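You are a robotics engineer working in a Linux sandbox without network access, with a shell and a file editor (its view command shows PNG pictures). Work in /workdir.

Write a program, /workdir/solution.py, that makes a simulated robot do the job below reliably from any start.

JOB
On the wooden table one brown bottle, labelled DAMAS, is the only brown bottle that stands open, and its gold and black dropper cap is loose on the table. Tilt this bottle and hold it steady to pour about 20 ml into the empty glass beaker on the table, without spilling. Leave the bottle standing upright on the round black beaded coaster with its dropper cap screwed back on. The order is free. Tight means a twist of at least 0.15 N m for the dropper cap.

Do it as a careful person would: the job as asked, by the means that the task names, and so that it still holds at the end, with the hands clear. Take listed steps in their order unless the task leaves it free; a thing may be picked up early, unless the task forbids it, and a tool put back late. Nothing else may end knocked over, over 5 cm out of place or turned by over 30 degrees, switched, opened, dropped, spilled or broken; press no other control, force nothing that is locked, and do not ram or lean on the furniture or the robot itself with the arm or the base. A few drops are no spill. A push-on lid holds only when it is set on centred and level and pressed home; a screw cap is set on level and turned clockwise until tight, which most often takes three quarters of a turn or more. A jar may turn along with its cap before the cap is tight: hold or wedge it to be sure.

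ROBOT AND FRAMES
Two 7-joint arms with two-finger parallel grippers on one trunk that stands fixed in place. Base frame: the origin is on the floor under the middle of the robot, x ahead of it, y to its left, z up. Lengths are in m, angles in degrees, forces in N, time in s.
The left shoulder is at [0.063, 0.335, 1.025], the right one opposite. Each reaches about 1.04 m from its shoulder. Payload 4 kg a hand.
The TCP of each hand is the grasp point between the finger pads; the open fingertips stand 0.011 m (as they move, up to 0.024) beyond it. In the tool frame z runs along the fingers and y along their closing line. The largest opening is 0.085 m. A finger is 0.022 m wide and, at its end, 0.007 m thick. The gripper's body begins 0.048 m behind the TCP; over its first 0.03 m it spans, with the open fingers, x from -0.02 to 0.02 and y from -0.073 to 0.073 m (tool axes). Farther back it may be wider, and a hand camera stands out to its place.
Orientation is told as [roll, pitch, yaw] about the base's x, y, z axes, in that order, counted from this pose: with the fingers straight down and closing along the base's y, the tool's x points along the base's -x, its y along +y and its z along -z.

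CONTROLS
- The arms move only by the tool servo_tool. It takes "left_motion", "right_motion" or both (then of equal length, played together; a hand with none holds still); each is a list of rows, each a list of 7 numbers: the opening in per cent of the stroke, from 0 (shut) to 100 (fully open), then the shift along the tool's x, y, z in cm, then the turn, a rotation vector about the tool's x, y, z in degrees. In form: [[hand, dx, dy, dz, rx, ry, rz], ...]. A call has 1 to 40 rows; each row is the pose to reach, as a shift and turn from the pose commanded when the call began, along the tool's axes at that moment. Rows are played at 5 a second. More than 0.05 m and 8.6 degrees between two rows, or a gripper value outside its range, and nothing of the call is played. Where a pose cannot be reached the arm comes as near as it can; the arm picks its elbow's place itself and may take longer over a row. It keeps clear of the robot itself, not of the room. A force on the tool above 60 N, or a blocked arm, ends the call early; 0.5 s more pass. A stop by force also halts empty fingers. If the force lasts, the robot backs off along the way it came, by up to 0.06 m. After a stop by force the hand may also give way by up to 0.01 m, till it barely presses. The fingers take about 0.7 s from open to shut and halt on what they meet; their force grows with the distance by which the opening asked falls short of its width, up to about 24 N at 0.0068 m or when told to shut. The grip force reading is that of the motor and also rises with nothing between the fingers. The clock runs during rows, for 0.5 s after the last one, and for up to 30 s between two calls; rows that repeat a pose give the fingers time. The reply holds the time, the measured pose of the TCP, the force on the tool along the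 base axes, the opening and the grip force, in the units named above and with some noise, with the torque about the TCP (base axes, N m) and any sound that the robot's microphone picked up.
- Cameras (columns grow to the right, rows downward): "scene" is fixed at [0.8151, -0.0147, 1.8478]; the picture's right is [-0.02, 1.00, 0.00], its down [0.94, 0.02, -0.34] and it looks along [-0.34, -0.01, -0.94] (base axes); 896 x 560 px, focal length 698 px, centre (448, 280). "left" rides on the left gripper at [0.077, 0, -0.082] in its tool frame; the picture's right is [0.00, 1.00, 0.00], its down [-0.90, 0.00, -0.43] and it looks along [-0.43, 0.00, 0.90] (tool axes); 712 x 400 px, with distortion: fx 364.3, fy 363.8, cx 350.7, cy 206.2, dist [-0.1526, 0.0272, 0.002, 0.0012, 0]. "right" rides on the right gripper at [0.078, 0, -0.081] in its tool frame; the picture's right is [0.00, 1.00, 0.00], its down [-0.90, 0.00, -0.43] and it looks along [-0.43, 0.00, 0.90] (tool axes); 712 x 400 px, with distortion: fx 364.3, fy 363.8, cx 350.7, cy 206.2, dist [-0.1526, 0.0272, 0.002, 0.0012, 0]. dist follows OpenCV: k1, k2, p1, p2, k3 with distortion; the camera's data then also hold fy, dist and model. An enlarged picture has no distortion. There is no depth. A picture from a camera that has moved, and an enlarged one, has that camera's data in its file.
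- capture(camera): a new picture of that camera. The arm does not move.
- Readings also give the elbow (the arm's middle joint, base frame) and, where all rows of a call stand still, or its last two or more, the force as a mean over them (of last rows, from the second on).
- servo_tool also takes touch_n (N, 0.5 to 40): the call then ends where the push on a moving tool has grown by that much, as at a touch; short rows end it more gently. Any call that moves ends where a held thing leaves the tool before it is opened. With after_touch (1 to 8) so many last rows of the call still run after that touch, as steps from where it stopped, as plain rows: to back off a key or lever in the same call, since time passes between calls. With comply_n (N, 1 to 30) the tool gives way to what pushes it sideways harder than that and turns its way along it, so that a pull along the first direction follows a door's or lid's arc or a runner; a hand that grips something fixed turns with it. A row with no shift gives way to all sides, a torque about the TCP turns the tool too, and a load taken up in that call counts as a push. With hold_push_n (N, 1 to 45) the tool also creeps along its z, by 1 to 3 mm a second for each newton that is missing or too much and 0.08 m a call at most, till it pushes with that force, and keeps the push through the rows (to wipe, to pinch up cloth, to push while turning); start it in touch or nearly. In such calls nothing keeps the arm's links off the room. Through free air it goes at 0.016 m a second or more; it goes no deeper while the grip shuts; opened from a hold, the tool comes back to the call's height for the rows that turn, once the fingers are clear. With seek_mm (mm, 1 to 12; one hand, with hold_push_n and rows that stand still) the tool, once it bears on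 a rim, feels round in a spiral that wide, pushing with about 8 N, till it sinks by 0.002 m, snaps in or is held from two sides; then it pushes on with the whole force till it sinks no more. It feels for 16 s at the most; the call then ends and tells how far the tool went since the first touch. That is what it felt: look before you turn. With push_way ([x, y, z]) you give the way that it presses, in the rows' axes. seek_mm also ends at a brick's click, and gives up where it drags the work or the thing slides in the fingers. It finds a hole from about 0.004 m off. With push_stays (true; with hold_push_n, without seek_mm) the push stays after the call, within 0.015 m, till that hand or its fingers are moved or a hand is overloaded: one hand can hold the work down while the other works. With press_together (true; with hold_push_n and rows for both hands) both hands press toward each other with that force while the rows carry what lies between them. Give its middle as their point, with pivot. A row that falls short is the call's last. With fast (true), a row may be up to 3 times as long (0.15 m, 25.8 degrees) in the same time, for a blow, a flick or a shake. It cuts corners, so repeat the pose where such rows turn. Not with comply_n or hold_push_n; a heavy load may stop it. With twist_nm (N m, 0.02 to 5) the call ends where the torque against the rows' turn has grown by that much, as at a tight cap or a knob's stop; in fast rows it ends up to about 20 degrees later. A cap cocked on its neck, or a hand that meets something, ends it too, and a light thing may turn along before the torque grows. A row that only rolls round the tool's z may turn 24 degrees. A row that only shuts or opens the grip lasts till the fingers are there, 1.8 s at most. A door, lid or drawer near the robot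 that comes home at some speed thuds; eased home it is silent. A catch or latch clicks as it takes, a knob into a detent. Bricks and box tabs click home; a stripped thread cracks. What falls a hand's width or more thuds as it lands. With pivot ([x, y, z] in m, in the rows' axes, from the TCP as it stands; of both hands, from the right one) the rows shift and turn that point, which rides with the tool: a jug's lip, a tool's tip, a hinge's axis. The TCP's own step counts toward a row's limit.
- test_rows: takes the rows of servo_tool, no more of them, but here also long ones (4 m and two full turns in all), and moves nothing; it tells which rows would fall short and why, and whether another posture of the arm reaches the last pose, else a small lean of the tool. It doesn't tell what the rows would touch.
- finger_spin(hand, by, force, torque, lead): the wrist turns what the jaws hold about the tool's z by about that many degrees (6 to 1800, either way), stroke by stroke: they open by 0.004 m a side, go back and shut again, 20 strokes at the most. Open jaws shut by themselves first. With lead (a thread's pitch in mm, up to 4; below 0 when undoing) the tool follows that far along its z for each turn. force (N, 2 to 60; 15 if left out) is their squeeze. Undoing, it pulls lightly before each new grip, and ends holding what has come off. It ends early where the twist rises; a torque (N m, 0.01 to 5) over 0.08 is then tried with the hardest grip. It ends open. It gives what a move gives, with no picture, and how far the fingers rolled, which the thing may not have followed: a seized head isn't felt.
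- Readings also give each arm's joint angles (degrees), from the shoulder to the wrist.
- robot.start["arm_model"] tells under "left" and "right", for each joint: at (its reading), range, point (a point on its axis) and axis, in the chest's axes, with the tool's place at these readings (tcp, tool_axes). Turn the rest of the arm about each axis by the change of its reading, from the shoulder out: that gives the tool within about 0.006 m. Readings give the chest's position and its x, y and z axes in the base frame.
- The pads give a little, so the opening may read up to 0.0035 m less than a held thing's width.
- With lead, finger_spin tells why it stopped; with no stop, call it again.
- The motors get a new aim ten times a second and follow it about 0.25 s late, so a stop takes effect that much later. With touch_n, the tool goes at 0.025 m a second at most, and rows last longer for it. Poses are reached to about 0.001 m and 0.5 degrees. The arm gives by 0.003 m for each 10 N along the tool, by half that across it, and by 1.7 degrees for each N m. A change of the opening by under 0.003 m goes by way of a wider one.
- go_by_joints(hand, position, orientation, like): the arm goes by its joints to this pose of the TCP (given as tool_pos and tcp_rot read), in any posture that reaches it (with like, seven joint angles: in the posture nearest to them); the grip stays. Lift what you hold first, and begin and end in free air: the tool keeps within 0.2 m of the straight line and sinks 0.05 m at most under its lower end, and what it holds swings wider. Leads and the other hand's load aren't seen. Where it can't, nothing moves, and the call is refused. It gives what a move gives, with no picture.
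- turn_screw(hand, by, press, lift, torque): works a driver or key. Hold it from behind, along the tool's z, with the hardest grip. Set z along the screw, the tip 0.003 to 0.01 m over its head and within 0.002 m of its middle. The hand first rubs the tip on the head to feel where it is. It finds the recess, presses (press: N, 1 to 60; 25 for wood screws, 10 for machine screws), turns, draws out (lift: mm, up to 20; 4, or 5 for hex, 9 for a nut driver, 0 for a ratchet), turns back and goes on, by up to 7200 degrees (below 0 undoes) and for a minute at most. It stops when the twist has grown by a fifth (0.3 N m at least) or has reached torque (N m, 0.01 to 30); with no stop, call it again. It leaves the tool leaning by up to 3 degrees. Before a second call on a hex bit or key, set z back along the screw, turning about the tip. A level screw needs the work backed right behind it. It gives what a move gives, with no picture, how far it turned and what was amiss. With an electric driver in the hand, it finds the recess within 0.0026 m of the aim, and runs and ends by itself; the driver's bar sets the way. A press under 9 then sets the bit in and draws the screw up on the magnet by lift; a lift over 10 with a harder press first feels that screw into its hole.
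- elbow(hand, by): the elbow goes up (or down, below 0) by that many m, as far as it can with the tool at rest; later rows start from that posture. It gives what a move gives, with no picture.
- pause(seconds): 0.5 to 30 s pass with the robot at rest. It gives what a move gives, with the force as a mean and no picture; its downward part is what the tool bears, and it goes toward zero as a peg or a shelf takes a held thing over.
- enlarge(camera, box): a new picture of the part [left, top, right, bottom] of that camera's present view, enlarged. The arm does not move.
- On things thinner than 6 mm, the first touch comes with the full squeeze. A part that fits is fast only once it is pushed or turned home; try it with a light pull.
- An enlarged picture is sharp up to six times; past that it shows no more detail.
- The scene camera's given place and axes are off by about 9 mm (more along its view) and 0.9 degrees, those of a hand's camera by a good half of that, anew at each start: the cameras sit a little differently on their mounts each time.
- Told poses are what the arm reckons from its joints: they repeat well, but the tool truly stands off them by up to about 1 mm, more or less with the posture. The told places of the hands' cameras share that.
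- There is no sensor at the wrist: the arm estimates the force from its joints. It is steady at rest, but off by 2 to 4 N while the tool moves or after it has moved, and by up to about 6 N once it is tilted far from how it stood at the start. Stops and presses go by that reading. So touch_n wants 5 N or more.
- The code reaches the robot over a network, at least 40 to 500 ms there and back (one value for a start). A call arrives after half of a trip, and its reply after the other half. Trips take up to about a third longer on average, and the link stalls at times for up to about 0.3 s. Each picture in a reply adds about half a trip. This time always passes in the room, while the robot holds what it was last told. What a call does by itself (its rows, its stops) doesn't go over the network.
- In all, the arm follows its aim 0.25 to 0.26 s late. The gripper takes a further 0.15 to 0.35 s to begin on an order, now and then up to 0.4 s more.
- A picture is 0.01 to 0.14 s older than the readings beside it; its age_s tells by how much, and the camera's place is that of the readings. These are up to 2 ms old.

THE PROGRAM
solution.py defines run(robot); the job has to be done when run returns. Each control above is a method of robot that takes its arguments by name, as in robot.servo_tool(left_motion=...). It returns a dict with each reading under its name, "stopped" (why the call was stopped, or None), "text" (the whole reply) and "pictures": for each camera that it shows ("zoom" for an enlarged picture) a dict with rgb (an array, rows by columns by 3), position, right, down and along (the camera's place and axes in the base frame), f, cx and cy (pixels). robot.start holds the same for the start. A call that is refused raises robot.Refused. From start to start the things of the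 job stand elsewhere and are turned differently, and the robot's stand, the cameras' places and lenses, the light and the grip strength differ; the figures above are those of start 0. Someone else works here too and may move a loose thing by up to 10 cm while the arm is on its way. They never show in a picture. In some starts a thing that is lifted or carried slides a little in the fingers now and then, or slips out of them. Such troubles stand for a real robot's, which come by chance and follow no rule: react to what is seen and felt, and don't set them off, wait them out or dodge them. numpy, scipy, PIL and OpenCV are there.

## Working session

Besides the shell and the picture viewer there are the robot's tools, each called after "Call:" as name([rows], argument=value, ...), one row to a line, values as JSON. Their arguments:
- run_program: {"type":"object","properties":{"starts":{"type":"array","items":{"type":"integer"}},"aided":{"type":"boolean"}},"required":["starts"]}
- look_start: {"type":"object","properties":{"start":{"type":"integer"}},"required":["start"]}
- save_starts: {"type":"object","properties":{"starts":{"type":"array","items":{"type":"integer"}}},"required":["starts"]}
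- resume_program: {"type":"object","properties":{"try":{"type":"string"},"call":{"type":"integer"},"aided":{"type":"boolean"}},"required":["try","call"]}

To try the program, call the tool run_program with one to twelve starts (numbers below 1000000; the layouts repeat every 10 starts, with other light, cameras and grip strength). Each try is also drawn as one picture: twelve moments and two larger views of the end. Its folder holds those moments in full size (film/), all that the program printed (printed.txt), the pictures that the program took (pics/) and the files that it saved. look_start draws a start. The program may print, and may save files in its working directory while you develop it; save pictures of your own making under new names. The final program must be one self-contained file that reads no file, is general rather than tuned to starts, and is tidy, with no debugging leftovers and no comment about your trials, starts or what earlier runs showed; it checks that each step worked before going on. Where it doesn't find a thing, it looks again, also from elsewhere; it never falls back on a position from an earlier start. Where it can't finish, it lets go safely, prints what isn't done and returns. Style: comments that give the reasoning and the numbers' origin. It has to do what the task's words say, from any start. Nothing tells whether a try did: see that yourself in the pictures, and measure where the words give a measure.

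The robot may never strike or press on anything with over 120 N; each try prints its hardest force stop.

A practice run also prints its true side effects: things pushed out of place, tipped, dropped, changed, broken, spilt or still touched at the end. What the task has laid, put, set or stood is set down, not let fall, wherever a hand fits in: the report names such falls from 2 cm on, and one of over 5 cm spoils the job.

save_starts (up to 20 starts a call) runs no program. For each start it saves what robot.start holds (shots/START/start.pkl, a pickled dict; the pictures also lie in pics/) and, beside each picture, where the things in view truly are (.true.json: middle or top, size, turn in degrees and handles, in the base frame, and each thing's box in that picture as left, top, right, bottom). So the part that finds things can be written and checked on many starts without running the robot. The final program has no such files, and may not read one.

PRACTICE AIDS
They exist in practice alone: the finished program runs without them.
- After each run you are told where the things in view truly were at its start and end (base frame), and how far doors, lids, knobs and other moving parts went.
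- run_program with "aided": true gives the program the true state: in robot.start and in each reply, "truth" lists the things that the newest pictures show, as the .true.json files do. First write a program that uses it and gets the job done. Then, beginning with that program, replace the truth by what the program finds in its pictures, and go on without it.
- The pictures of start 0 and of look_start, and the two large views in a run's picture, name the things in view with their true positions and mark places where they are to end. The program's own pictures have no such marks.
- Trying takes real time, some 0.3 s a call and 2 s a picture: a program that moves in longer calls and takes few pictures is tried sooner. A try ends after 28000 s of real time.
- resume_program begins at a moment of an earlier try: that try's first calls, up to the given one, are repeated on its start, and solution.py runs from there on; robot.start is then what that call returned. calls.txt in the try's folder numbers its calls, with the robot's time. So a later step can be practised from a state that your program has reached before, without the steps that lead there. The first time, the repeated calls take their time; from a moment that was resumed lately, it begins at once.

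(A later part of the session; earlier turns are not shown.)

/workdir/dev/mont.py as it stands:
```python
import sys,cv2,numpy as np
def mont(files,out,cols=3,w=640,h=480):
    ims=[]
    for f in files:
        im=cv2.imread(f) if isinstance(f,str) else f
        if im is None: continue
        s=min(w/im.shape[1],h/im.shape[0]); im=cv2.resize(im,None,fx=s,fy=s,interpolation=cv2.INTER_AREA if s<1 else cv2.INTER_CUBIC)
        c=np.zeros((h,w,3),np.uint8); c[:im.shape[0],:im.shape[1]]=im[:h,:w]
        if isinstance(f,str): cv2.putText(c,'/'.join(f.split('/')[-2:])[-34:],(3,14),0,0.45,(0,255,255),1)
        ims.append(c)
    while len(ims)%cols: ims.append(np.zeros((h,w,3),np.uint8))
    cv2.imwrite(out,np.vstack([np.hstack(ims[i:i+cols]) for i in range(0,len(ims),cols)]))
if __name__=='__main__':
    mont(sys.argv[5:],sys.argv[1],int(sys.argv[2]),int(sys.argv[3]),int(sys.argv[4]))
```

View /tmp/m.png

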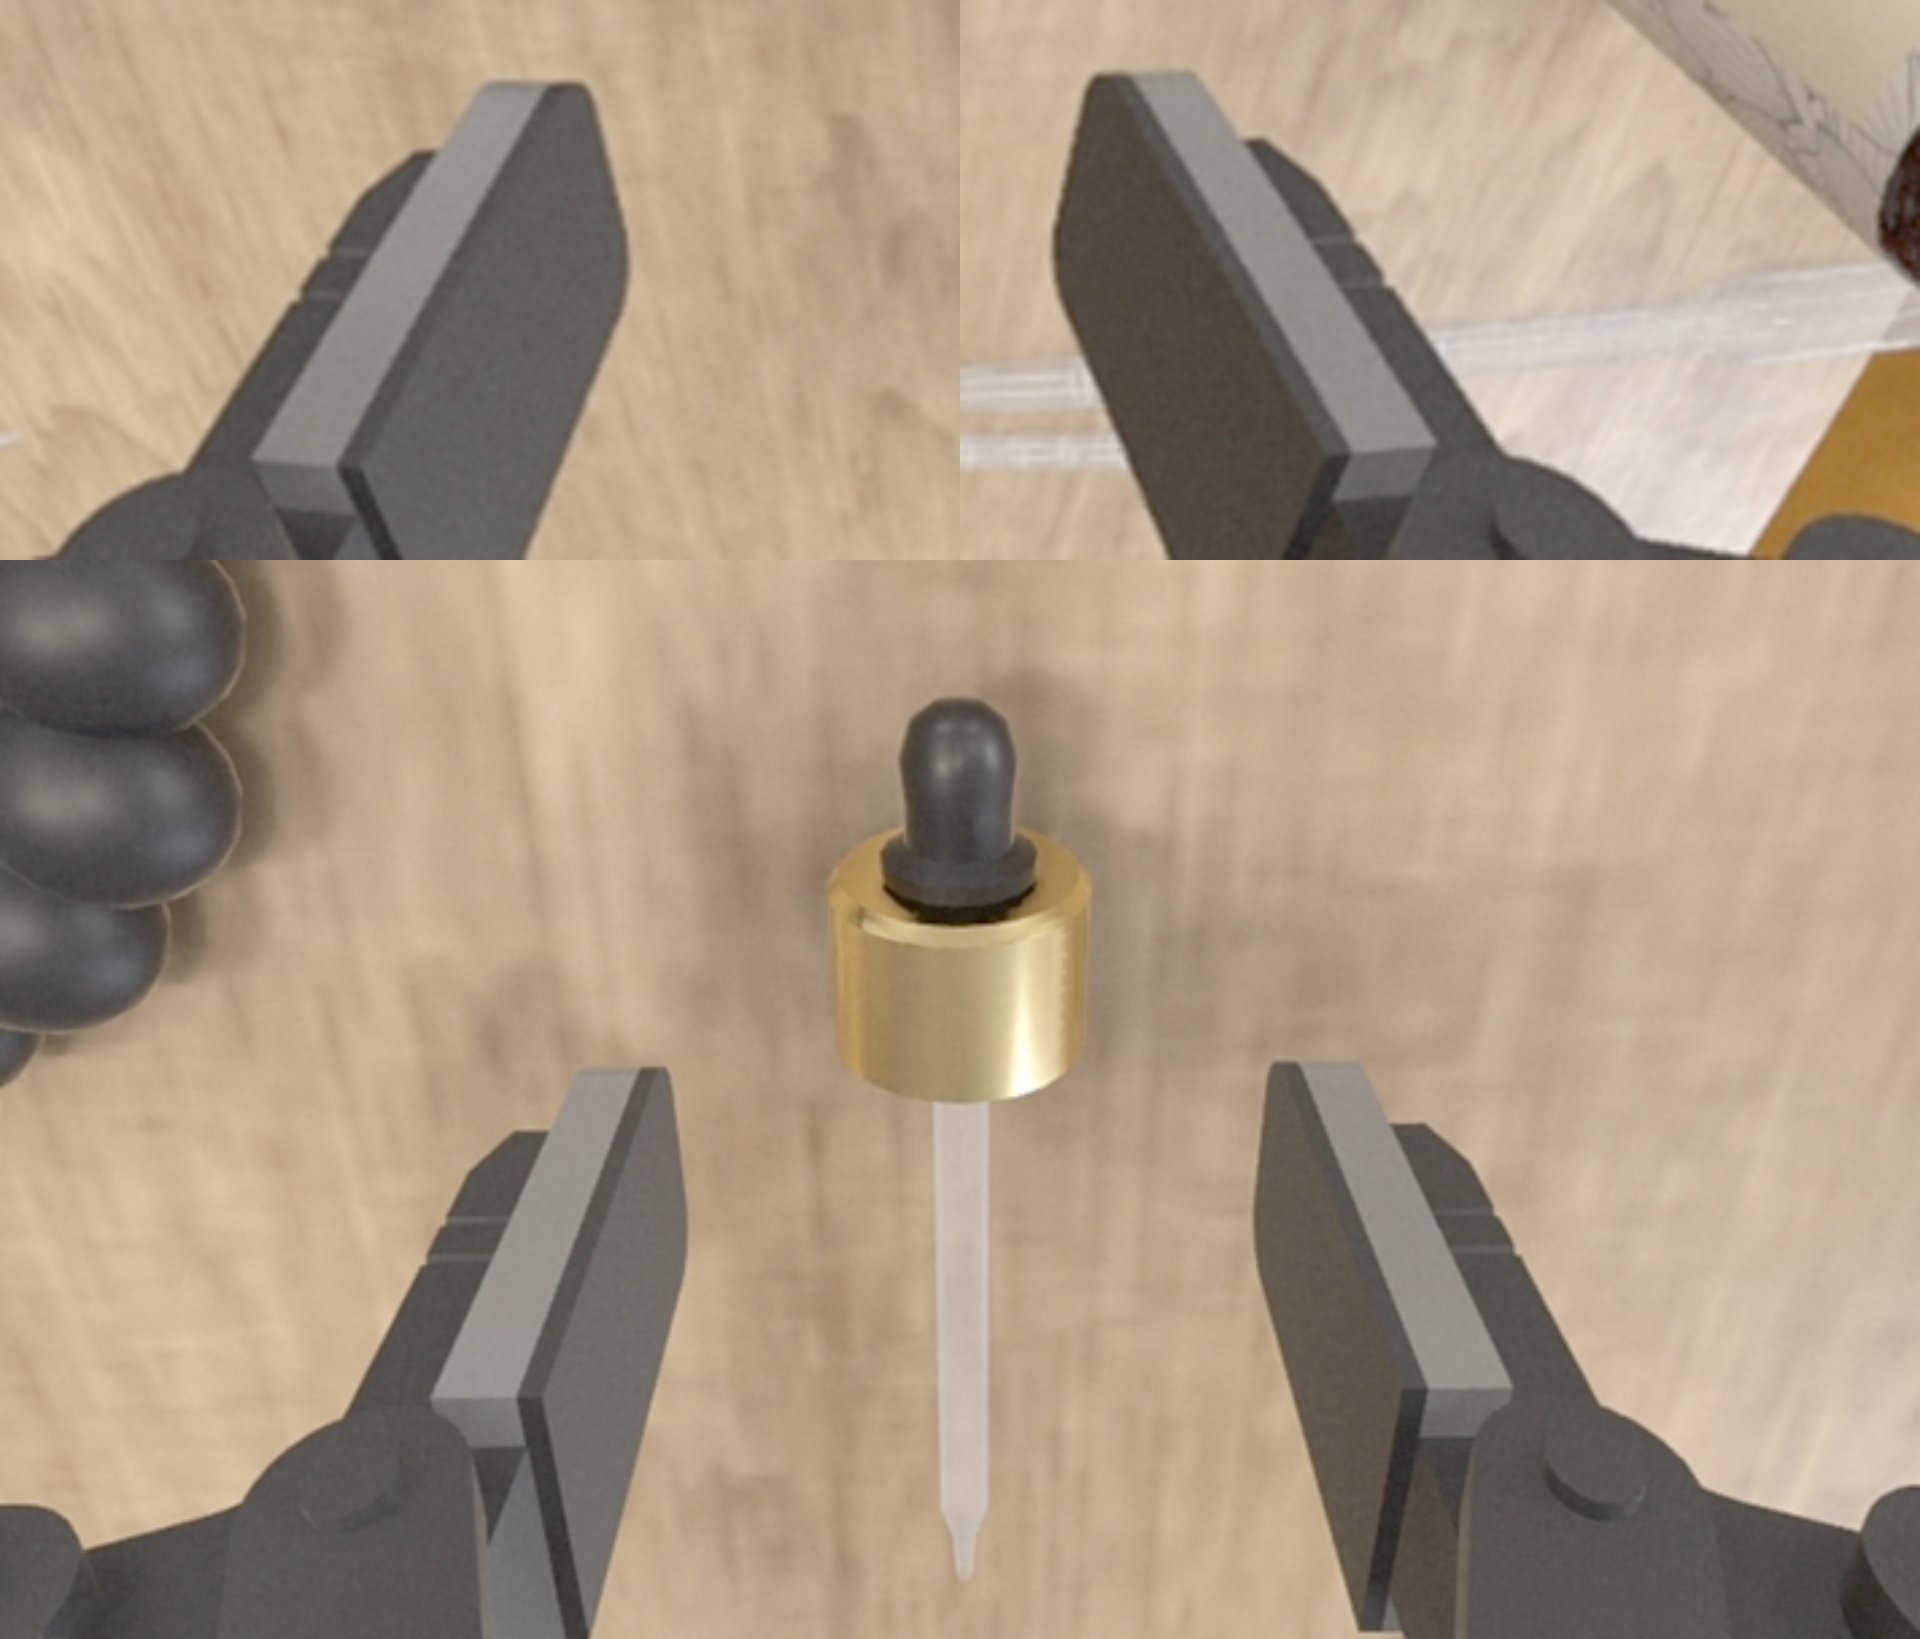

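```bash
mkdir -p /workdir/dev/src; cd /workdir; cat > dev/src/10_geom.py <<'E'
import cv2
import numpy as np
from scipy.spatial.transform import Rotation

X, Y, Z = np.eye(3)


# ---------------------------------------------------------------- geometry

def turn(axis, degrees):
    """Matrix of a turn about a unit axis."""
    return Rotation.from_rotvec(np.radians(degrees) * np.asarray(axis, float)).as_matrix()


def bearing(heading):
    """Level unit vector, heading degrees to the left of straight ahead."""
    return turn(Z, heading) @ X


def heading_of(vector):
    return np.degrees(np.arctan2(vector[1], vector[0]))


def attitude(heading, pitch, roll=0.0):
    """Tool axes with the fingers along heading and pitch degrees below level.

    Roll 0 has the hand's camera on top and roll +-180 underneath.
    """
    level = np.column_stack([Z, -Y, X])
    return turn(Z, heading) @ turn(Y, pitch) @ level @ turn(Z, roll)


def angle_between(a, b):
    return np.degrees(np.arccos(np.clip(a @ b / np.linalg.norm(a) / np.linalg.norm(b), -1, 1)))


def apart(a, b):
    """Distance as seen from above."""
    return float(np.hypot(a[0] - b[0], a[1] - b[1]))


class Pose:
    """A place and three axes (the columns of a matrix); a @ b chains two of them."""

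    def __init__(self, at=(0, 0, 0), axes=None):
        self.at = np.array(at, float)
        self.axes = np.eye(3) if axes is None else axes

    def __matmul__(self, other):
        return Pose(self.carry(other.at), self.axes @ other.axes)

    def __add__(self, shift):
        return Pose(self.at + shift, self.axes)

    def carry(self, points):
        return np.asarray(points, float) @ self.axes.T + self.at

    def inverse(self):
        return Pose(-self.at @ self.axes, self.axes.T)

    def backed(self, distance):
        """Drawn back along its own z."""
        return self + -distance * self.axes[:, 2]

    def toward(self, other, part):
        swing = Rotation.from_matrix(other.axes @ self.axes.T).as_rotvec()
        return Pose(self.at + part * (other.at - self.at),
                    Rotation.from_rotvec(part * swing).as_matrix() @ self.axes)

    def degrees_to(self, other):
        return np.degrees(Rotation.from_matrix(other.axes @ self.axes.T).magnitude())


E
cat > dev/src/30_view.py <<'E'
# ---------------------------------------------------------------- pictures

class View:
    """A picture with its camera; fix carries the told camera to where it really is."""

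    def __init__(self, picture, fix=Pose()):
        self.rgb = picture["rgb"].astype(np.float32)
        self.size = np.array(self.rgb.shape[1::-1])
        axes = np.column_stack([picture[name] for name in ("right", "down", "along")])
        self.camera = fix @ Pose(picture["position"], axes)
        self.focal = np.array([picture["f"], picture.get("fy") or picture["f"]])
        self.centre = np.array([picture["cx"], picture["cy"]])
        self.dist = picture.get("dist")

    def rays(self, points):
        """Points as directions (x / z, y / z) in the camera's axes."""
        local = (np.asarray(points) - self.camera.at) @ self.camera.axes
        return local[..., :2] / np.maximum(local[..., 2:], 0.01)

    def pixels(self, points):
        ray = self.rays(points)
        if self.dist is not None:
            k1, k2, p1, p2, k3 = self.dist
            # The lens formula folds back far outside the picture, hence the clip.
            x, y = np.moveaxis(np.clip(ray, -1.6, 1.6), -1, 0)
            rr = x * x + y * y
            gain = 1 + rr * (k1 + rr * (k2 + rr * k3))
            ray = np.stack([x * gain + 2 * p1 * x * y + p2 * (rr + 2 * x * x),
                            y * gain + 2 * p2 * x * y + p1 * (rr + 2 * y * y)], -1)
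        return self.centre + self.focal * ray

    def scale(self, point):
        """Pixels per metre at a point."""
        return self.focal[0] / max((point - self.camera.at) @ self.camera.axes[:, 2], 0.01)

    def shows(self, pixels, margin=3):
        return np.all((pixels > margin) & (pixels < self.size - margin), axis=-1)

    def sample(self, pixels, blur=0.0):
        """Colours at a two-dimensional array of pixel places."""
        image = cv2.GaussianBlur(self.rgb, (0, 0), blur) if blur else self.rgb
        return cv2.remap(image, (pixels - 0.5).astype(np.float32), None, cv2.INTER_LINEAR,
                         borderMode=cv2.BORDER_REPLICATE)


class Outline:
    """Points along the edge of each convex part of a shape, as one view sees it at a pose."""

    def __init__(self, view, shape, pose, spacing=3.0):
        points, normals, tints, parts = [], [], [], []
        for number, (cloud, tint) in enumerate(shape):
            hull = cv2.convexHull(view.rays(pose.carry(cloud)).astype(np.float32),
                                  returnPoints=False)[:, 0]
            loop = cloud[np.append(hull, hull[0])]
            way = np.linalg.norm(np.diff(view.rays(pose.carry(loop)), axis=0), axis=1)
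            way = np.append(0, np.cumsum(way)) * view.focal[0]
            stops = np.linspace(0, way[-1], int(np.clip(way[-1] / spacing, 24, 120)) * 4 + 1)
            dense = np.column_stack([np.interp(stops, way, column) for column in loop.T])
            seen = view.pixels(pose.carry(dense))
            along = seen[3::4] - seen[1::4]
            along /= np.linalg.norm(along, axis=1, keepdims=True) + 1e-9
            points.append(dense[2::4])
            normals.append(np.column_stack([along[:, 1], -along[:, 0]]))
            tints.append(np.tile(tint, (len(along), 1)))
            parts.append(np.full(len(along), number))
        self.points, self.normals = np.vstack(points), np.vstack(normals)
        self.tints, self.parts = np.vstack(tints), np.concatenate(parts)

    def steps(self, outside, inside):
        """Contrast across the edge, relative to the brightness there, in each part's own sense."""
        change = (outside - inside) / ((outside + inside).mean(-1, keepdims=True) + 30)
        signed = (change * self.tints[:, None]).sum(-1)
        either = np.abs(change).mean(-1)
        return np.where(self.tints.any(axis=1)[:, None], signed, either)


def grid(reach, pitch, *axes):
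    """All shifts up to reach along these axes, pitch apart."""
    ticks = np.arange(-round(reach / pitch), round(reach / pitch) + 1) * pitch
    return np.stack(np.meshgrid(*[ticks] * len(axes)), -1).reshape(-1, len(axes)) @ np.array(axes)


def search(view, shape, pose, shifts, gap):
    """The shift of pose at which the outline has the most contrast; gap (pixels) is the leeway."""
    edge = Outline(view, shape, pose, spacing=6.0)
    pixels = view.pixels(pose.carry(edge.points)[:, None] + shifts)
    across = gap * edge.normals[:, None]
    steps = edge.steps(view.sample(pixels + across, gap / 2), view.sample(pixels - across, gap / 2))
    # The tanh keeps a few harsh edges from outvoting a whole faint outline.
    score = (np.tanh(steps / 0.2) * view.shows(pixels)).mean(axis=0)
    return pose + shifts[score.argmax()], score.max()


def refine(view, shape, pose, shifts=(), turns=(), reaches=(6, 4, 2.5, 2), faint=0.08):
    """Draws the outline onto the nearest edges by shifting and turning the pose along given axes.

    Returns the pose and, for each part, the share of its outline in view that lies on an edge.
    A step of less than faint hardly counts as an edge.
    """
    def moved(amounts):
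        spin = np.array(amounts[len(shifts):]) @ np.reshape(turns, (-1, 3))
        return Pose(pose.at + np.array(amounts[:len(shifts)]) @ np.reshape(shifts, (-1, 3)),
                    Rotation.from_rotvec(spin).as_matrix() @ pose.axes)

    for reach in reaches:
        edge = Outline(view, shape, pose)
        pixels = view.pixels(pose.carry(edge.points))
        ticks = np.arange(-reach - 1.5, reach + 1.6, 0.5)
        line = view.sample(pixels[:, None] + ticks[:, None] * edge.normals[:, None], 0.7)
        change = line[:, 4:] - line[:, :-4]
        level = line.mean(axis=1, keepdims=True)
        steps = edge.steps(level + change / 2, level - change / 2)
        row, peak = np.arange(len(steps)), steps[:, 1:-1].argmax(axis=1) + 1
        before, top, after = steps[row, peak - 1], steps[row, peak], steps[row, peak + 1]
        summit = (top >= before) & (top >= after) & view.shows(pixels)
        offset = ticks[2:-2][peak] + summit * 0.25 * (after - before) / np.maximum(
            2 * top - before - after, 1e-6)
        weight = summit * np.clip(top / faint, 0, 1) ** 2
        slopes = np.column_stack([
            ((view.pixels(moved(nudge).carry(edge.points)) - pixels) * edge.normals).sum(1) / 1e-4
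            for nudge in 1e-4 * np.eye(len(shifts) + len(turns))])
        # One pixel's worth of damping per 10 mm or 0.1 rad holds what the picture can't tell.
        damping = np.diag([1e4] * len(shifts) + [1e2] * len(turns))
        miss = offset
        for width in reach * np.array([2, 1, 0.5, 0.35, 0.25, 0.25]):
            trust = weight / (1 + (miss / width) ** 2) ** 2
            amounts = np.linalg.solve(slopes.T * trust @ slopes + damping, slopes.T * trust @ offset)
            miss = offset - slopes @ amounts
        pose = moved(amounts)
    hits, shown = weight * (np.abs(miss) < 1), view.shows(pixels)
    return pose, np.bincount(edge.parts, hits) / np.maximum(np.bincount(edge.parts, shown), 12)


E
cat > dev/vis.py <<'E'
import os,pickle,json,sys,glob,time
sys.path.insert(0,'/workdir/dev')
from mont import mont
for _f in sorted(glob.glob('/workdir/dev/src/[0-8]*.py')): exec(compile(open(_f).read(),_f,'exec'))
np.set_printoptions(precision=4,suppress=True,linewidth=190)
def load(n):
    if os.path.exists(n+'.pkl'): p=pickle.load(open(n+'.pkl','rb'))
    else: p={k:(np.array(v) if isinstance(v,list) else v) for k,v in json.load(open(n+'.json')).items()}
    p['rgb']=cv2.cvtColor(cv2.imread(n+'.png'),cv2.COLOR_BGR2RGB); return p
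def told(rep,h): return Pose(rep[h+'_tool_pos'],Rotation.from_euler('xyz',rep[h+'_tcp_rot'],degrees=True).as_matrix()@np.diag([-1.,1,-1]))
def draw(view,items,k=2,box=None,gamma=0.7):
    im=cv2.resize((255*(view.rgb/255)**gamma).astype(np.uint8)[...,::-1].copy(),None,fx=k,fy=k,interpolation=cv2.INTER_CUBIC)
    allu=[]
    for shape,pose,col in items:
        e=Outline(view,shape,pose); u=view.pixels(pose.carry(e.points)); allu.append(u)
        for a in u*k-.5:
            if np.abs(a).max()<1e4: cv2.circle(im,(int(a[0]*8),int(a[1]*8)),6,col,-1,cv2.LINE_AA,3)
    if box is not None:
        u=np.vstack(allu); lo=np.clip(u.min(0)-box,0,view.size-2); hi=np.clip(u.max(0)+box,lo+2,view.size)
        im=im[int(lo[1]*k):int(hi[1]*k),int(lo[0]*k):int(hi[0]*k)]
    return im
E
cat > /tmp/t3.py <<'E'
exec(open('/workdir/dev/vis.py').read())
DARK=np.ones(3)/3
def fingers(h=0.0425,zt=0.011,L=0.0375,w=0.011,t1=0.0012,t2=0.0075,r=0.004):
    a=np.radians(np.arange(0,91,15))
    corner=np.column_stack([w-r+r*np.cos(a),zt-r+r*np.sin(a)])
    face=np.vstack([corner,corner*[-1,1],[[w,zt-L],[-w,zt-L]]])
    side=np.vstack([corner[:4],[[w,zt-L]]])
    S=[]
    for s in (1,-1):
        S.append((np.array([[x,s*y,z] for x,z in face for y in (h,h+t1)]),DARK))
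        S.append((np.array([[x,s*y,z] for x,z in side for y in (h+t1,h+t2)]),-DARK))
    return S
if __name__=='__main__':
  ims=[];R=[]
  for i in range(20):
    s=pickle.load(open(f'shots/{i}/start.pkl','rb'))
    for h in ('left','right'):
        v=View(s['pictures'][h]); T=told(s,h); S=fingers(); t=time.time()
        p,sc=search(v,S,T,grid(0.012,0.0015,*T.axes.T),3)
        q,sup=refine(v,S,p,T.axes.T,T.axes.T,reaches=(6,5,4,3,2,2))
        d=T.inverse()@q; cam=T.inverse().carry(v.camera.at)
        fx=d.inverse(); r=np.r_[(fx.carry(cam)-cam)*1000,Rotation.from_matrix(fx.axes).as_rotvec(degrees=True)]; R.append(r)
        print(i,h,round(sc,2),sup.round(2),r.round(2),cam.round(4),round(time.time()-t,2))
        ims.append(draw(v,[(S,q,(0,0,255))],3,20))
  print(np.mean(R,0),np.std(R,0))
  mont(ims[:8],'/tmp/m.png',1,1900,500)
E
python3 /tmp/t3.py
```

```text
0 left 0.48 [0.95 0.3  0.69 0.27] [-4.62  0.12  7.18 -0.45 -0.02  0.14] [ 0.0776 -0.0006 -0.0815] 0.35
0 right 0.74 [0.87 0.25 0.94 0.26] [ -2.64  -2.72 -12.22  -0.15   0.06  -0.53] [ 0.0778  0.0005 -0.0808] 0.25
1 left 0.54 [0.96 0.28 0.79 0.29] [-0.92 -1.42 -0.35 -0.5  -0.01 -0.09] [ 0.0773  0.0001 -0.0818] 0.43
1 right 0.62 [0.91 0.23 0.97 0.27] [ 1.21 -1.9  -0.48 -0.3  -0.26 -0.11] [ 0.0763  0.0002 -0.0815] 0.3
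2 left 0.43 [0.94 0.26 0.7  0.27] [-0.91  1.5  -5.54 -0.05 -0.22 -0.49] [ 0.0775  0.0005 -0.0814] 0.33
2 right 0.5 [0.87 0.27 0.89 0.26] [ 4.32  0.21 -0.12 -0.04  0.58 -0.18] [ 0.076  -0.0001 -0.0816] 0.22
3 left 0.55 [0.96 0.26 0.77 0.25] [-4.11  0.77  3.02  0.4   0.2  -0.54] [ 0.0767  0.0004 -0.0818] 0.23
3 right 0.51 [0.97 0.25 0.79 0.2 ] [-8.22  2.28 12.07 -0.21  0.24  0.09] [ 0.0771 -0.0005 -0.0816] 0.2
4 left 0.34 [0.94 0.24 0.66 0.26] [-3.86  1.93  8.13 -0.04 -0.13 -0.16] [ 0.0769 -0.0009 -0.0819] 0.2
4 right 0.53 [0.85 0.28 0.78 0.27] [-0.91 -1.49  0.91 -0.01 -0.25 -0.49] [ 0.0774  0.0007 -0.0814] 0.24
5 left 0.53 [0.97 0.22 0.88 0.24] [-6.07  0.49  4.64  0.43  0.09 -0.05] [ 0.0765  0.0002 -0.0816] 0.32
5 right 0.53 [0.92 0.27 0.97 0.29] [-3.08 -5.49  6.65  0.62 -0.04  0.35] [ 0.0775 -0.0004 -0.0813] 0.24
6 left 0.61 [0.95 0.23 0.82 0.27] [-4.13 -0.44 -0.93  0.35  0.25 -0.43] [ 0.0777  0.0002 -0.0816] 0.24
6 right 0.6 [0.95 0.33 0.84 0.31] [ 7.24 -6.53 -0.19 -0.05 -0.02 -0.35] [ 0.076   0.0001 -0.0818] 0.24
7 left 0.49 [0.9  0.24 0.91 0.28] [-2.69 -2.79  1.93  0.06 -0.11 -0.09] [ 0.0772 -0.0007 -0.0817] 0.26
7 right 0.62 [0.88 0.31 0.87 0.29] [ 5.64 -3.13 -6.53 -0.48 -0.21 -0.62] [ 0.077   0.0014 -0.0814] 0.24
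8 left 0.47 [0.91 0.23 0.69 0.23] [-9.95 -2.45  7.62  0.16  0.15  0.16] [ 0.0771  0.0005 -0.0817] 0.23
8 right 0.65 [0.89 0.28 0.83 0.33] [ 4.26 -1.77 -1.68 -0.25 -0.34 -0.07] [ 0.076  -0.0002 -0.082 ] 0.22
9 left 0.57 [0.93 0.27 0.76 0.29] [0.99 2.35 2.65 0.25 0.23 0.07] [ 0.0773  0.     -0.0812] 0.26
9 right 0.71 [0.82 0.31 0.93 0.3 ] [ 10.83  -3.24 -12.68  -0.21  -0.29   0.09] [ 0.0745  0.0005 -0.0777] 0.27
10 left 0.57 [0.93 0.27 0.7  0.29] [-1.84 -2.65 -3.51  0.34  0.28  0.05] [ 0.0764 -0.0004 -0.0815] 0.23
10 right 0.5 [0.87 0.24 0.76 0.25] [-2.01  0.75  4.22  0.12  0.63 -0.43] [ 0.0778  0.0002 -0.0813] 0.21
11 left 0.58 [0.97 0.25 0.97 0.24] [-1.12 -4.4   3.7   0.11  0.24 -0.55] [ 0.0771  0.0006 -0.0814] 0.22
11 right 0.65 [0.88 0.25 0.97 0.27] [ 4.13 -0.9  -3.46  0.43  0.18  0.02] [ 0.0765 -0.0005 -0.0814] 0.22
12 left 0.54 [0.96 0.29 0.71 0.32] [-2.4  -1.63  4.61 -0.07  0.1  -0.04] [ 0.0774  0.0008 -0.0818] 0.32
12 right 0.52 [0.69 0.36 0.85 0.25] [ 2.29  5.91 -5.84 -0.27 -0.09 -0.35] [ 0.0763 -0.0007 -0.0816] 0.24
13 left 0.45 [0.95 0.37 0.7  0.35] [ 9.08  4.1   1.53 -0.29  0.04 -0.33] [ 0.0768 -0.0006 -0.0818] 0.23
13 right 0.58 [0.89 0.33 0.91 0.35] [-2.5   0.04 -0.64 -0.09 -0.03 -0.2 ] [ 0.0772  0.0008 -0.0817] 0.23
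14 left 0.41 [0.91 0.22 0.71 0.22] [-6.98 -3.4   6.96  0.05 -0.08  0.3 ] [ 0.0767 -0.0001 -0.0818] 0.23
14 right 0.46 [0.95 0.26 0.61 0.24] [-0.73  5.46  9.22 -0.07  0.24  0.14] [ 0.0776 -0.0002 -0.0817] 0.24
15 left 0.52 [0.93 0.24 0.79 0.29] [-2.13  0.19 -5.91  0.   -0.24 -0.17] [ 0.0763  0.0008 -0.0819] 0.24
15 right 0.56 [0.9  0.25 0.97 0.27] [ 0.92 -0.21  5.17  0.13  0.12  0.05] [ 0.077  -0.0011 -0.0815] 0.23
16 left 0.68 [0.93 0.26 0.94 0.28] [ 0.73 -2.07 -5.59 -0.27 -0.12  0.14] [ 0.0763  0.     -0.0817] 0.27
16 right 0.54 [0.83 0.24 0.89 0.26] [-0.42 -0.97  2.01  0.16 -0.03 -0.22] [ 0.0773 -0.0003 -0.0815] 0.23
17 left 0.45 [0.95 0.27 0.64 0.28] [ 1.04  5.51  8.02  0.05 -0.41 -0.16] [ 0.0774 -0.0001 -0.0813] 0.24
17 right 0.59 [0.91 0.27 0.78 0.26] [ 3.82  4.17  0.87  0.35  0.31 -0.47] [ 0.0761 -0.     -0.0814] 0.24
18 left 0.55 [0.95 0.32 0.66 0.3 ] [-1.19 -4.18 -1.44  0.26 -0.09  0.08] [ 0.0768 -0.0006 -0.0815] 0.24
18 right 0.54 [0.87 0.29 0.81 0.23] [-1.06  1.83  3.46 -0.16  0.51 -0.22] [ 0.0774  0.0008 -0.0814] 0.28
19 left 0.6 [0.93 0.28 0.84 0.28] [ 5.41 -3.03 -6.91 -0.09 -0.56 -0.73] [ 0.0771  0.0001 -0.0817] 0.26
19 right 0.48 [0.84 0.29 0.79 0.26] [-0.2   1.19  4.05  0.66  0.21 -0.16] [ 0.0759 -0.0001 -0.0813] 0.27
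[-0.3193 -0.4493  0.8654  0.0232  0.0278 -0.164 ] [4.3731 2.9277 5.597  0.2812 0.2569 0.2634]
```

View /tmp/m.png

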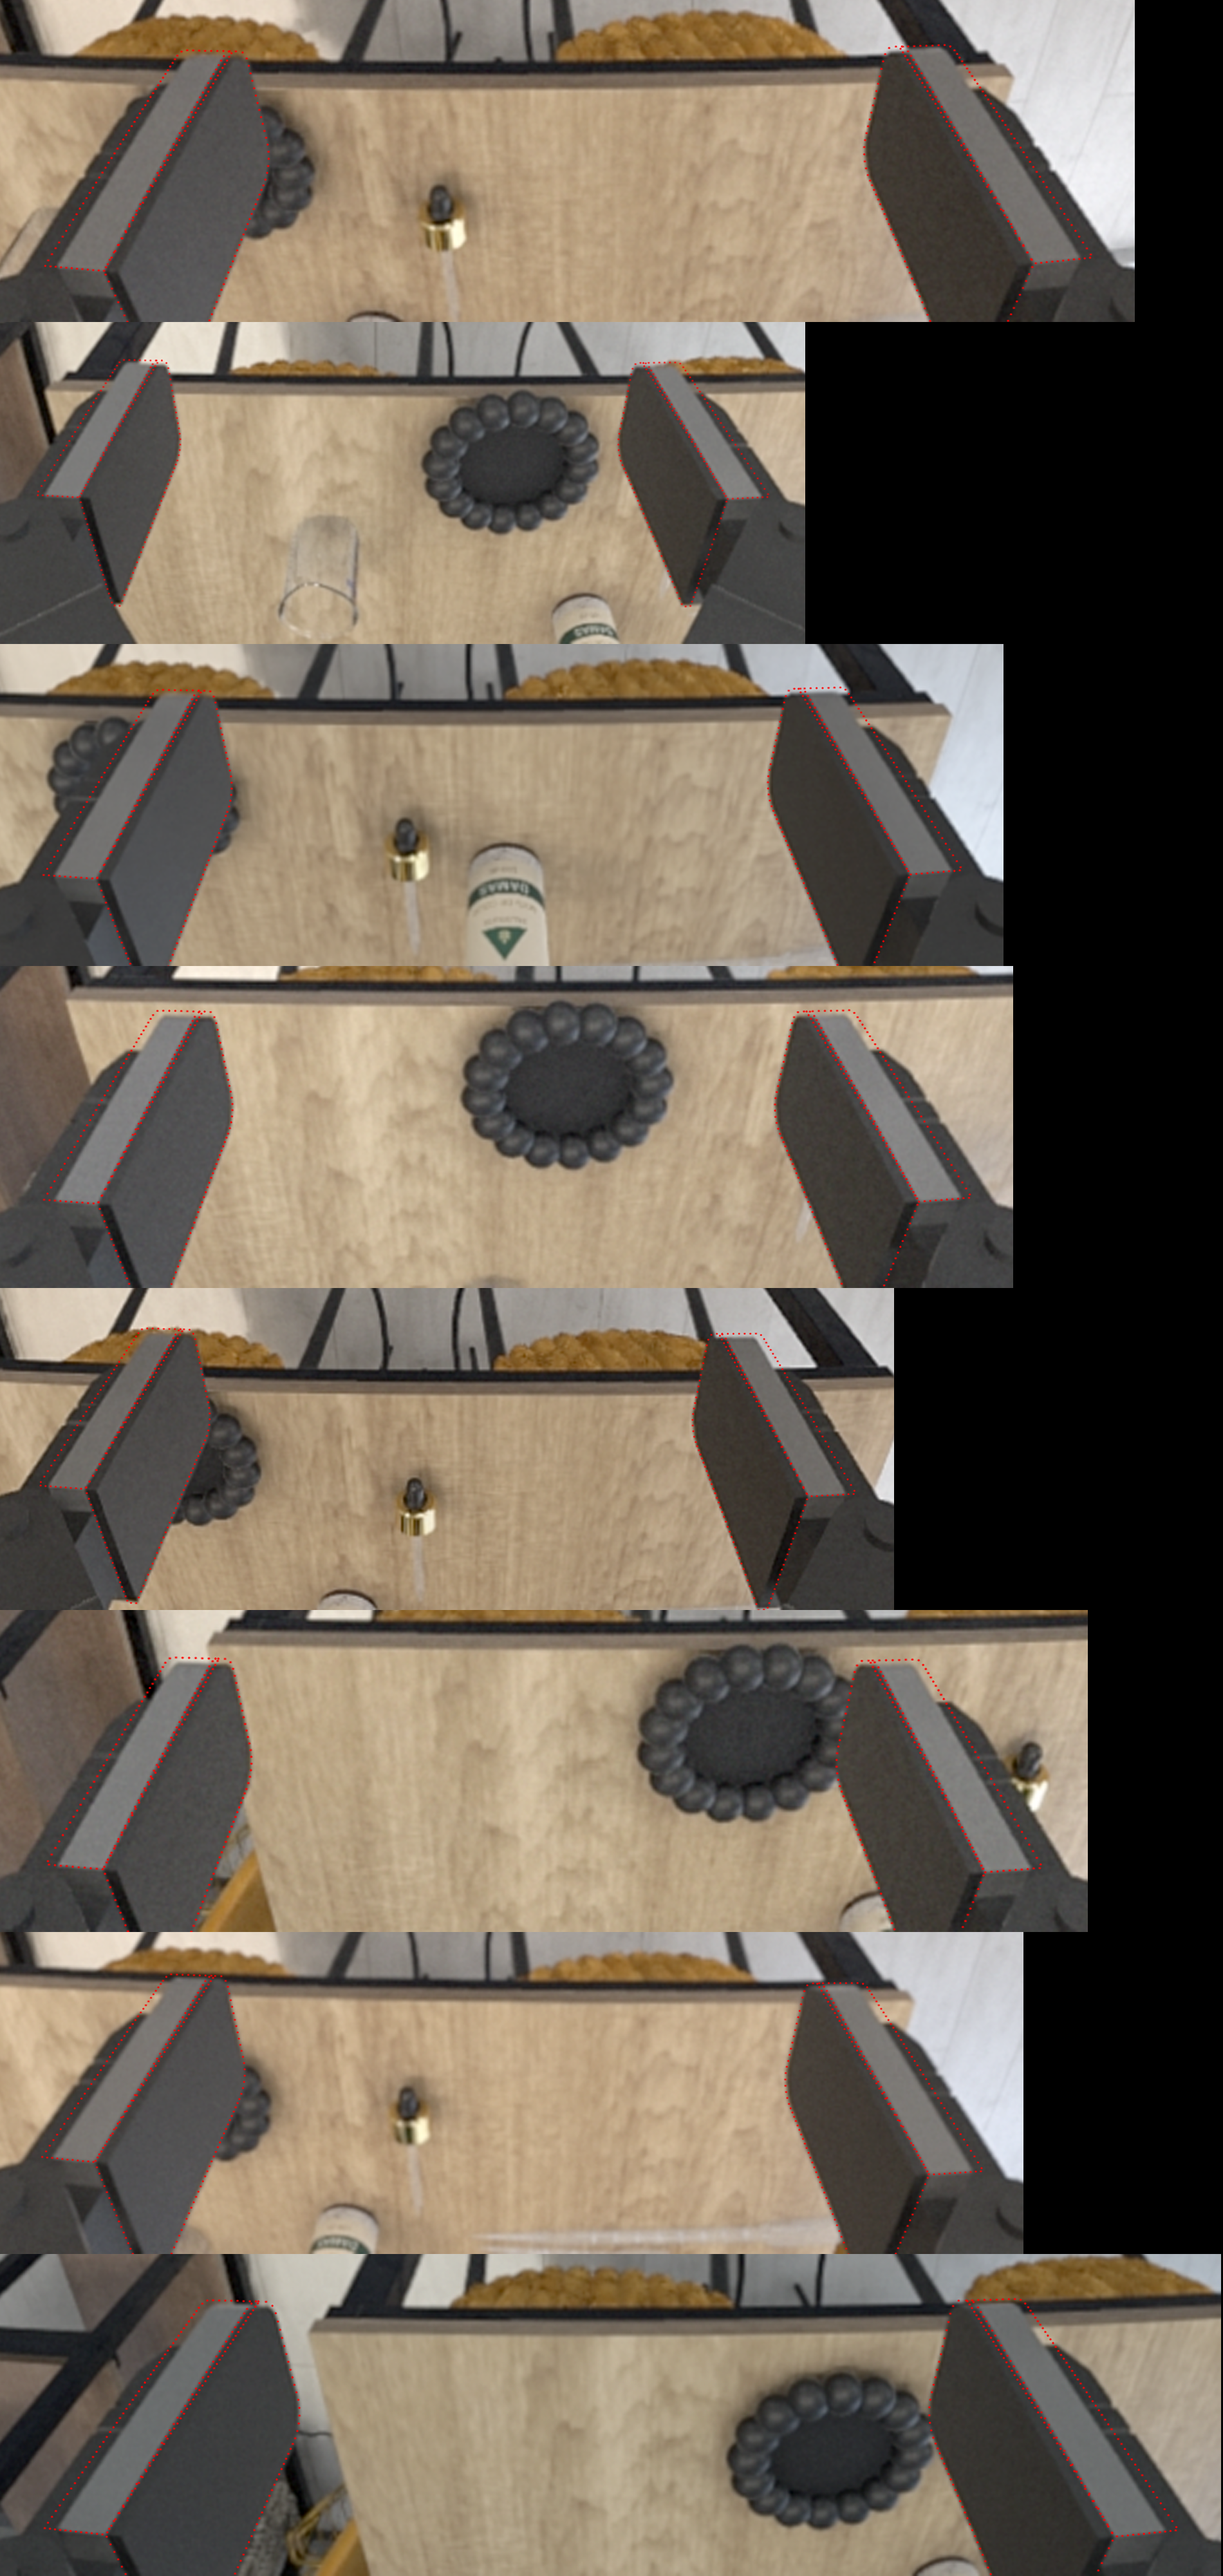

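```bash
cd /workdir; cat > dev/shapefit.py <<'E'
# joint fit of shape parameters and per-picture poses (development only)
def residuals(view,shape,pose,reach=3,faint=0.08):
    edge=Outline(view,shape,pose); pixels=view.pixels(pose.carry(edge.points))
    ticks=np.arange(-reach-1.5,reach+1.6,0.5)
    line=view.sample(pixels[:,None]+ticks[:,None]*edge.normals[:,None],0.7)
    change=line[:,4:]-line[:,:-4]; level=line.mean(axis=1,keepdims=True)
    steps=edge.steps(level+change/2,level-change/2)
    row,peak=np.arange(len(steps)),steps[:,1:-1].argmax(axis=1)+1
    b,t,a=steps[row,peak-1],steps[row,peak],steps[row,peak+1]
    ok=(t>=b)&(t>=a)&view.shows(pixels)&(t>faint)
    off=ticks[2:-2][peak]+0.25*(a-b)/np.maximum(2*t-b-a,1e-6)
    return (pixels+off[:,None]*edge.normals)[ok],edge.parts[ok]
def hull_dist(view,shape,pose,pts,parts):
    out=np.zeros(len(pts))
    for n,(cloud,_) in enumerate(shape):
        m=parts==n
        if not m.any(): continue
        hull=cv2.convexHull(view.rays(pose.carry(cloud)).astype(np.float32),returnPoints=False)[:,0]
        loop=cloud[np.append(hull,hull[0])]
        loop=np.vstack([np.linspace(loop[i],loop[i+1],4,endpoint=False) for i in range(len(loop)-1)]+[loop[-1:]])
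        u=view.pixels(pose.carry(loop)); a=u[:-1]; d=u[1:]-a; L=(d*d).sum(1)+1e-12
        r=pts[m][:,None]-a; t=np.clip((r*d).sum(-1)/L,0,1); e=r-t[...,None]*d; k=(e*e).sum(-1).argmin(1); i=np.arange(len(k))
        out[m]=np.sign(r[i,k,0]*d[k,1]-r[i,k,1]*d[k,0])*np.linalg.norm(e[i,k],axis=1)
    return out
def shapefit(make,par,items,dofs,rounds=(4,3,2),faint=0.08):
    "items: list of [view,pose]; dofs(pose)->(shifts,turns)"
    par=dict(par); names=list(par)
    for reach in rounds:
      for it in range(2):
        S=make(**par); H=np.zeros((len(names),)*2); g=np.zeros(len(names)); allr=[]; back=[]
        Sd=[make(**{**par,n:par[n]+2e-5}) for n in names]
        for item in items:
            v,p=item; sh,tu=dofs(p)
            if len(sh)+len(tu): p=item[1]=refine(v,S,p,sh,tu,reaches=(reach,),faint=faint)[0]
            pts,parts=residuals(v,S,p,reach,faint); r=hull_dist(v,S,p,pts,parts); allr.append(r)
            A=np.column_stack([(hull_dist(v,s,p,pts,parts)-r)/2e-5 for s in Sd])
            w=1/(1+(r/(0.4*reach))**2)**2
            if len(sh)+len(tu):
                B=np.column_stack([(hull_dist(v,S,p+2e-5*np.array(a),pts,parts)-r)/2e-5 for a in sh]+[(hull_dist(v,S,Pose(p.at,turn(a,np.degrees(2e-4))@p.axes),pts,parts)-r)/2e-4 for a in tu])
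                Q=np.linalg.solve(B.T*w@B+np.eye(B.shape[1]),B.T*w); A=A-B@(Q@A); r=r-B@(Q@r)
            H+=A.T*w@A; g+=A.T*w@r
        d=-np.linalg.solve(H+1e6*np.eye(len(names)),g)
        for n,x in zip(names,d): par[n]+=x
        print(reach,{n:round(par[n]*1000,2) for n in names},'med|r| %.2f'%np.median(np.abs(np.concatenate(allr))))
    return par
E
cat > /tmp/t4.py <<'E'
__name__='x'
exec(open('/tmp/t3.py').read()); exec(open('dev/shapefit.py').read())
items=[];Ts=[]
par=dict(L=0.0375,w=0.011,t1=0.0012,t2=0.0066,r=0.005)
for i in range(20):
    s=pickle.load(open(f'shots/{i}/start.pkl','rb'))
    for h in ('left','right'):
        v=View(s['pictures'][h]); T=told(s,h); S=fingers(**par)
        c=v.camera.axes.T
        p,sc=search(v,S,T,grid(0.01,0.0015,c[0],c[1],2*c[2]),3)
        q,sup=refine(v,S,p,T.axes.T,T.axes.T,reaches=(6,5,4,3,2,2))
        items.append([v,q]); Ts.append(T)
par=shapefit(fingers,par,items,lambda p:(p.axes.T,p.axes.T),rounds=(3,2,2))
S=fingers(**par); R=[]; ims=[]
for (v,p),T in zip(items,Ts):
    q,sup=refine(v,S,p,T.axes.T,T.axes.T,reaches=(2,2))
    d=v.camera.inverse()@T@q.inverse()@v.camera; r=np.r_[d.at*1000,Rotation.from_matrix(d.axes).as_rotvec(degrees=True)]; R.append(r)
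    print(sup.round(2),r.round(2)); ims.append(draw(v,[(S,q,(0,0,255))],3,20))
print(np.mean(R,0),np.std(R,0))
mont(ims[:4],'/tmp/m.png',1,1900,500)
E
python3 /tmp/t4.py
```

```text
3 {'L': np.float64(36.81), 'w': np.float64(10.7), 't1': np.float64(1.8), 't2': np.float64(6.91), 'r': np.float64(3.75)} med|r| 0.39
3 {'L': np.float64(36.19), 'w': np.float64(10.37), 't1': np.float64(2.26), 't2': np.float64(7.39), 'r': np.float64(2.38)} med|r| 0.14
2 {'L': np.float64(35.76), 'w': np.float64(10.1), 't1': np.float64(2.62), 't2': np.float64(7.8), 'r': np.float64(1.27)} med|r| 0.16
2 {'L': np.float64(35.53), 'w': np.float64(9.94), 't1': np.float64(2.83), 't2': np.float64(8.05), 'r': np.float64(0.53)} med|r| 0.15
2 {'L': np.float64(35.47), 'w': np.float64(9.89), 't1': np.float64(2.89), 't2': np.float64(8.11), 'r': np.float64(0.29)} med|r| 0.11
2 {'L': np.float64(35.45), 'w': np.float64(9.88), 't1': np.float64(2.9), 't2': np.float64(8.13), 'r': np.float64(0.23)} med|r| 0.10
[0.94 0.93 0.68 0.93] [ 0.41 -0.43  8.16 -0.21  0.21  0.42]
[0.82 0.87 0.9  0.93] [ -3.04   6.67 -10.86   0.08   0.47  -0.47]
[0.94 0.85 0.79 0.95] [-1.46 -0.36 -0.58 -0.09  0.5   0.14]
[0.91 0.82 0.95 0.82] [-2.1  -2.21 -1.6  -0.3   0.38  0.02]
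[0.89 0.82 0.66 0.84] [ 2.28  2.   -5.43 -0.25 -0.05 -0.26]
[0.86 0.83 0.91 0.89] [ 0.33 -5.54 -2.6   0.37  0.07 -0.1 ]
[0.93 0.9  0.77 0.91] [ 1.2   1.17  4.03  0.13 -0.3  -0.57]
[0.92 0.91 0.77 0.99] [ 2.44  0.91 14.33  0.13  0.11  0.17]
[0.9  0.83 0.64 0.85] [ 2.27 -1.4   8.69 -0.22 -0.03 -0.06]
[0.85 0.91 0.81 0.83] [-1.58 -0.96  0.64 -0.34  0.26 -0.43]
[0.95 0.82 0.85 0.88] [ 0.56  2.28  6.43  0.01 -0.39 -0.22]
[0.81 0.9  0.91 0.91] [-6.08 -1.85  7.11 -0.41 -0.54 -0.01]
[0.94 0.85 0.83 0.87] [-0.24  2.92  0.31  0.21 -0.22 -0.48]
[0.97 0.84 0.86 0.84] [-7.58 -7.59 -4.12  0.18  0.53 -0.45]
[0.86 0.84 0.92 0.83] [-3.35  0.19  2.42 -0.24  0.18 -0.2 ]
[0.86 0.85 0.84 0.82] [-3.43 -3.79 -9.21 -0.31  0.78 -0.4 ]
[0.88 0.84 0.66 0.9 ] [-2.63  4.61 10.9   0.09 -0.15  0.08]
[0.9  0.92 0.86 0.84] [-1.71 -4.65 -4.09 -0.43  0.21  0.11]
[0.92 0.95 0.79 0.92] [ 2.98 -3.6   1.44  0.1  -0.49  0.08]
[0.83 0.93 0.92 0.95] [ -3.87  -5.85 -17.11  -0.37   0.37   0.08]
[0.92 0.84 0.68 0.87] [-2.93  2.03 -3.12  0.25 -0.27 -0.15]
[0.85 0.84 0.79 0.96] [ 1.22 -1.41  4.18  0.56 -0.11 -0.33]
[0.92 0.92 0.91 0.96] [-4.77 -2.01  3.33  0.15  0.25 -0.58]
[0.87 0.82 0.96 0.83] [-1.14 -3.66 -5.65  0.12 -0.31 -0.18]
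[0.93 0.88 0.69 0.89] [-1.91 -1.46  4.8  -0.18  0.18 -0.09]
[0.68 0.89 0.85 0.91] [ 6.58 -1.08 -7.05 -0.3   0.22 -0.04]
[0.96 0.83 0.77 0.86] [  5.34 -10.61  -3.24  -0.06  -0.05   0.07]
[0.84 0.9  0.89 0.88] [ 0.17  0.94 -0.02 -0.32  0.13 -0.12]
[0.93 0.97 0.71 0.85] [-3.64  2.03  9.01 -0.21 -0.11  0.24]
[0.94 0.97 0.61 0.83] [ 5.83 -4.77  7.78  0.03 -0.3  -0.15]
[0.89 0.81 0.77 0.86] [ 0.49  3.3  -5.22 -0.31 -0.06 -0.12]
[0.94 0.83 0.96 0.84] [-0.6  -4.64  3.82 -0.02  0.   -0.09]
[0.91 0.85 0.92 0.88] [-2.17  0.56 -6.21 -0.13  0.21  0.25]
[0.83 0.83 0.91 0.86] [-1.23 -1.89  1.44 -0.12  0.05 -0.31]
[0.91 0.86 0.65 0.94] [ 6.51 -5.88  6.42 -0.46 -0.3   0.04]
[0.9  0.91 0.8  0.93] [ 4.95 -5.36 -1.45  0.21 -0.37 -0.43]
[0.94 0.82 0.69 0.84] [-4.39  0.39 -1.47 -0.15 -0.24 -0.02]
[0.89 0.85 0.82 0.95] [ 2.43 -2.02  3.11  0.39  0.03 -0.  ]
[0.92 0.82 0.85 0.89] [-3.32 -3.38 -9.5  -0.65  0.48 -0.64]
[0.82 0.85 0.8  0.91] [ 1.32 -2.97  3.29  0.12 -0.56 -0.4 ]
[-0.3966 -1.4839  0.3271 -0.074   0.0186 -0.14  ] [3.3536 3.4346 6.4826 0.2623 0.3169 0.2507]
```

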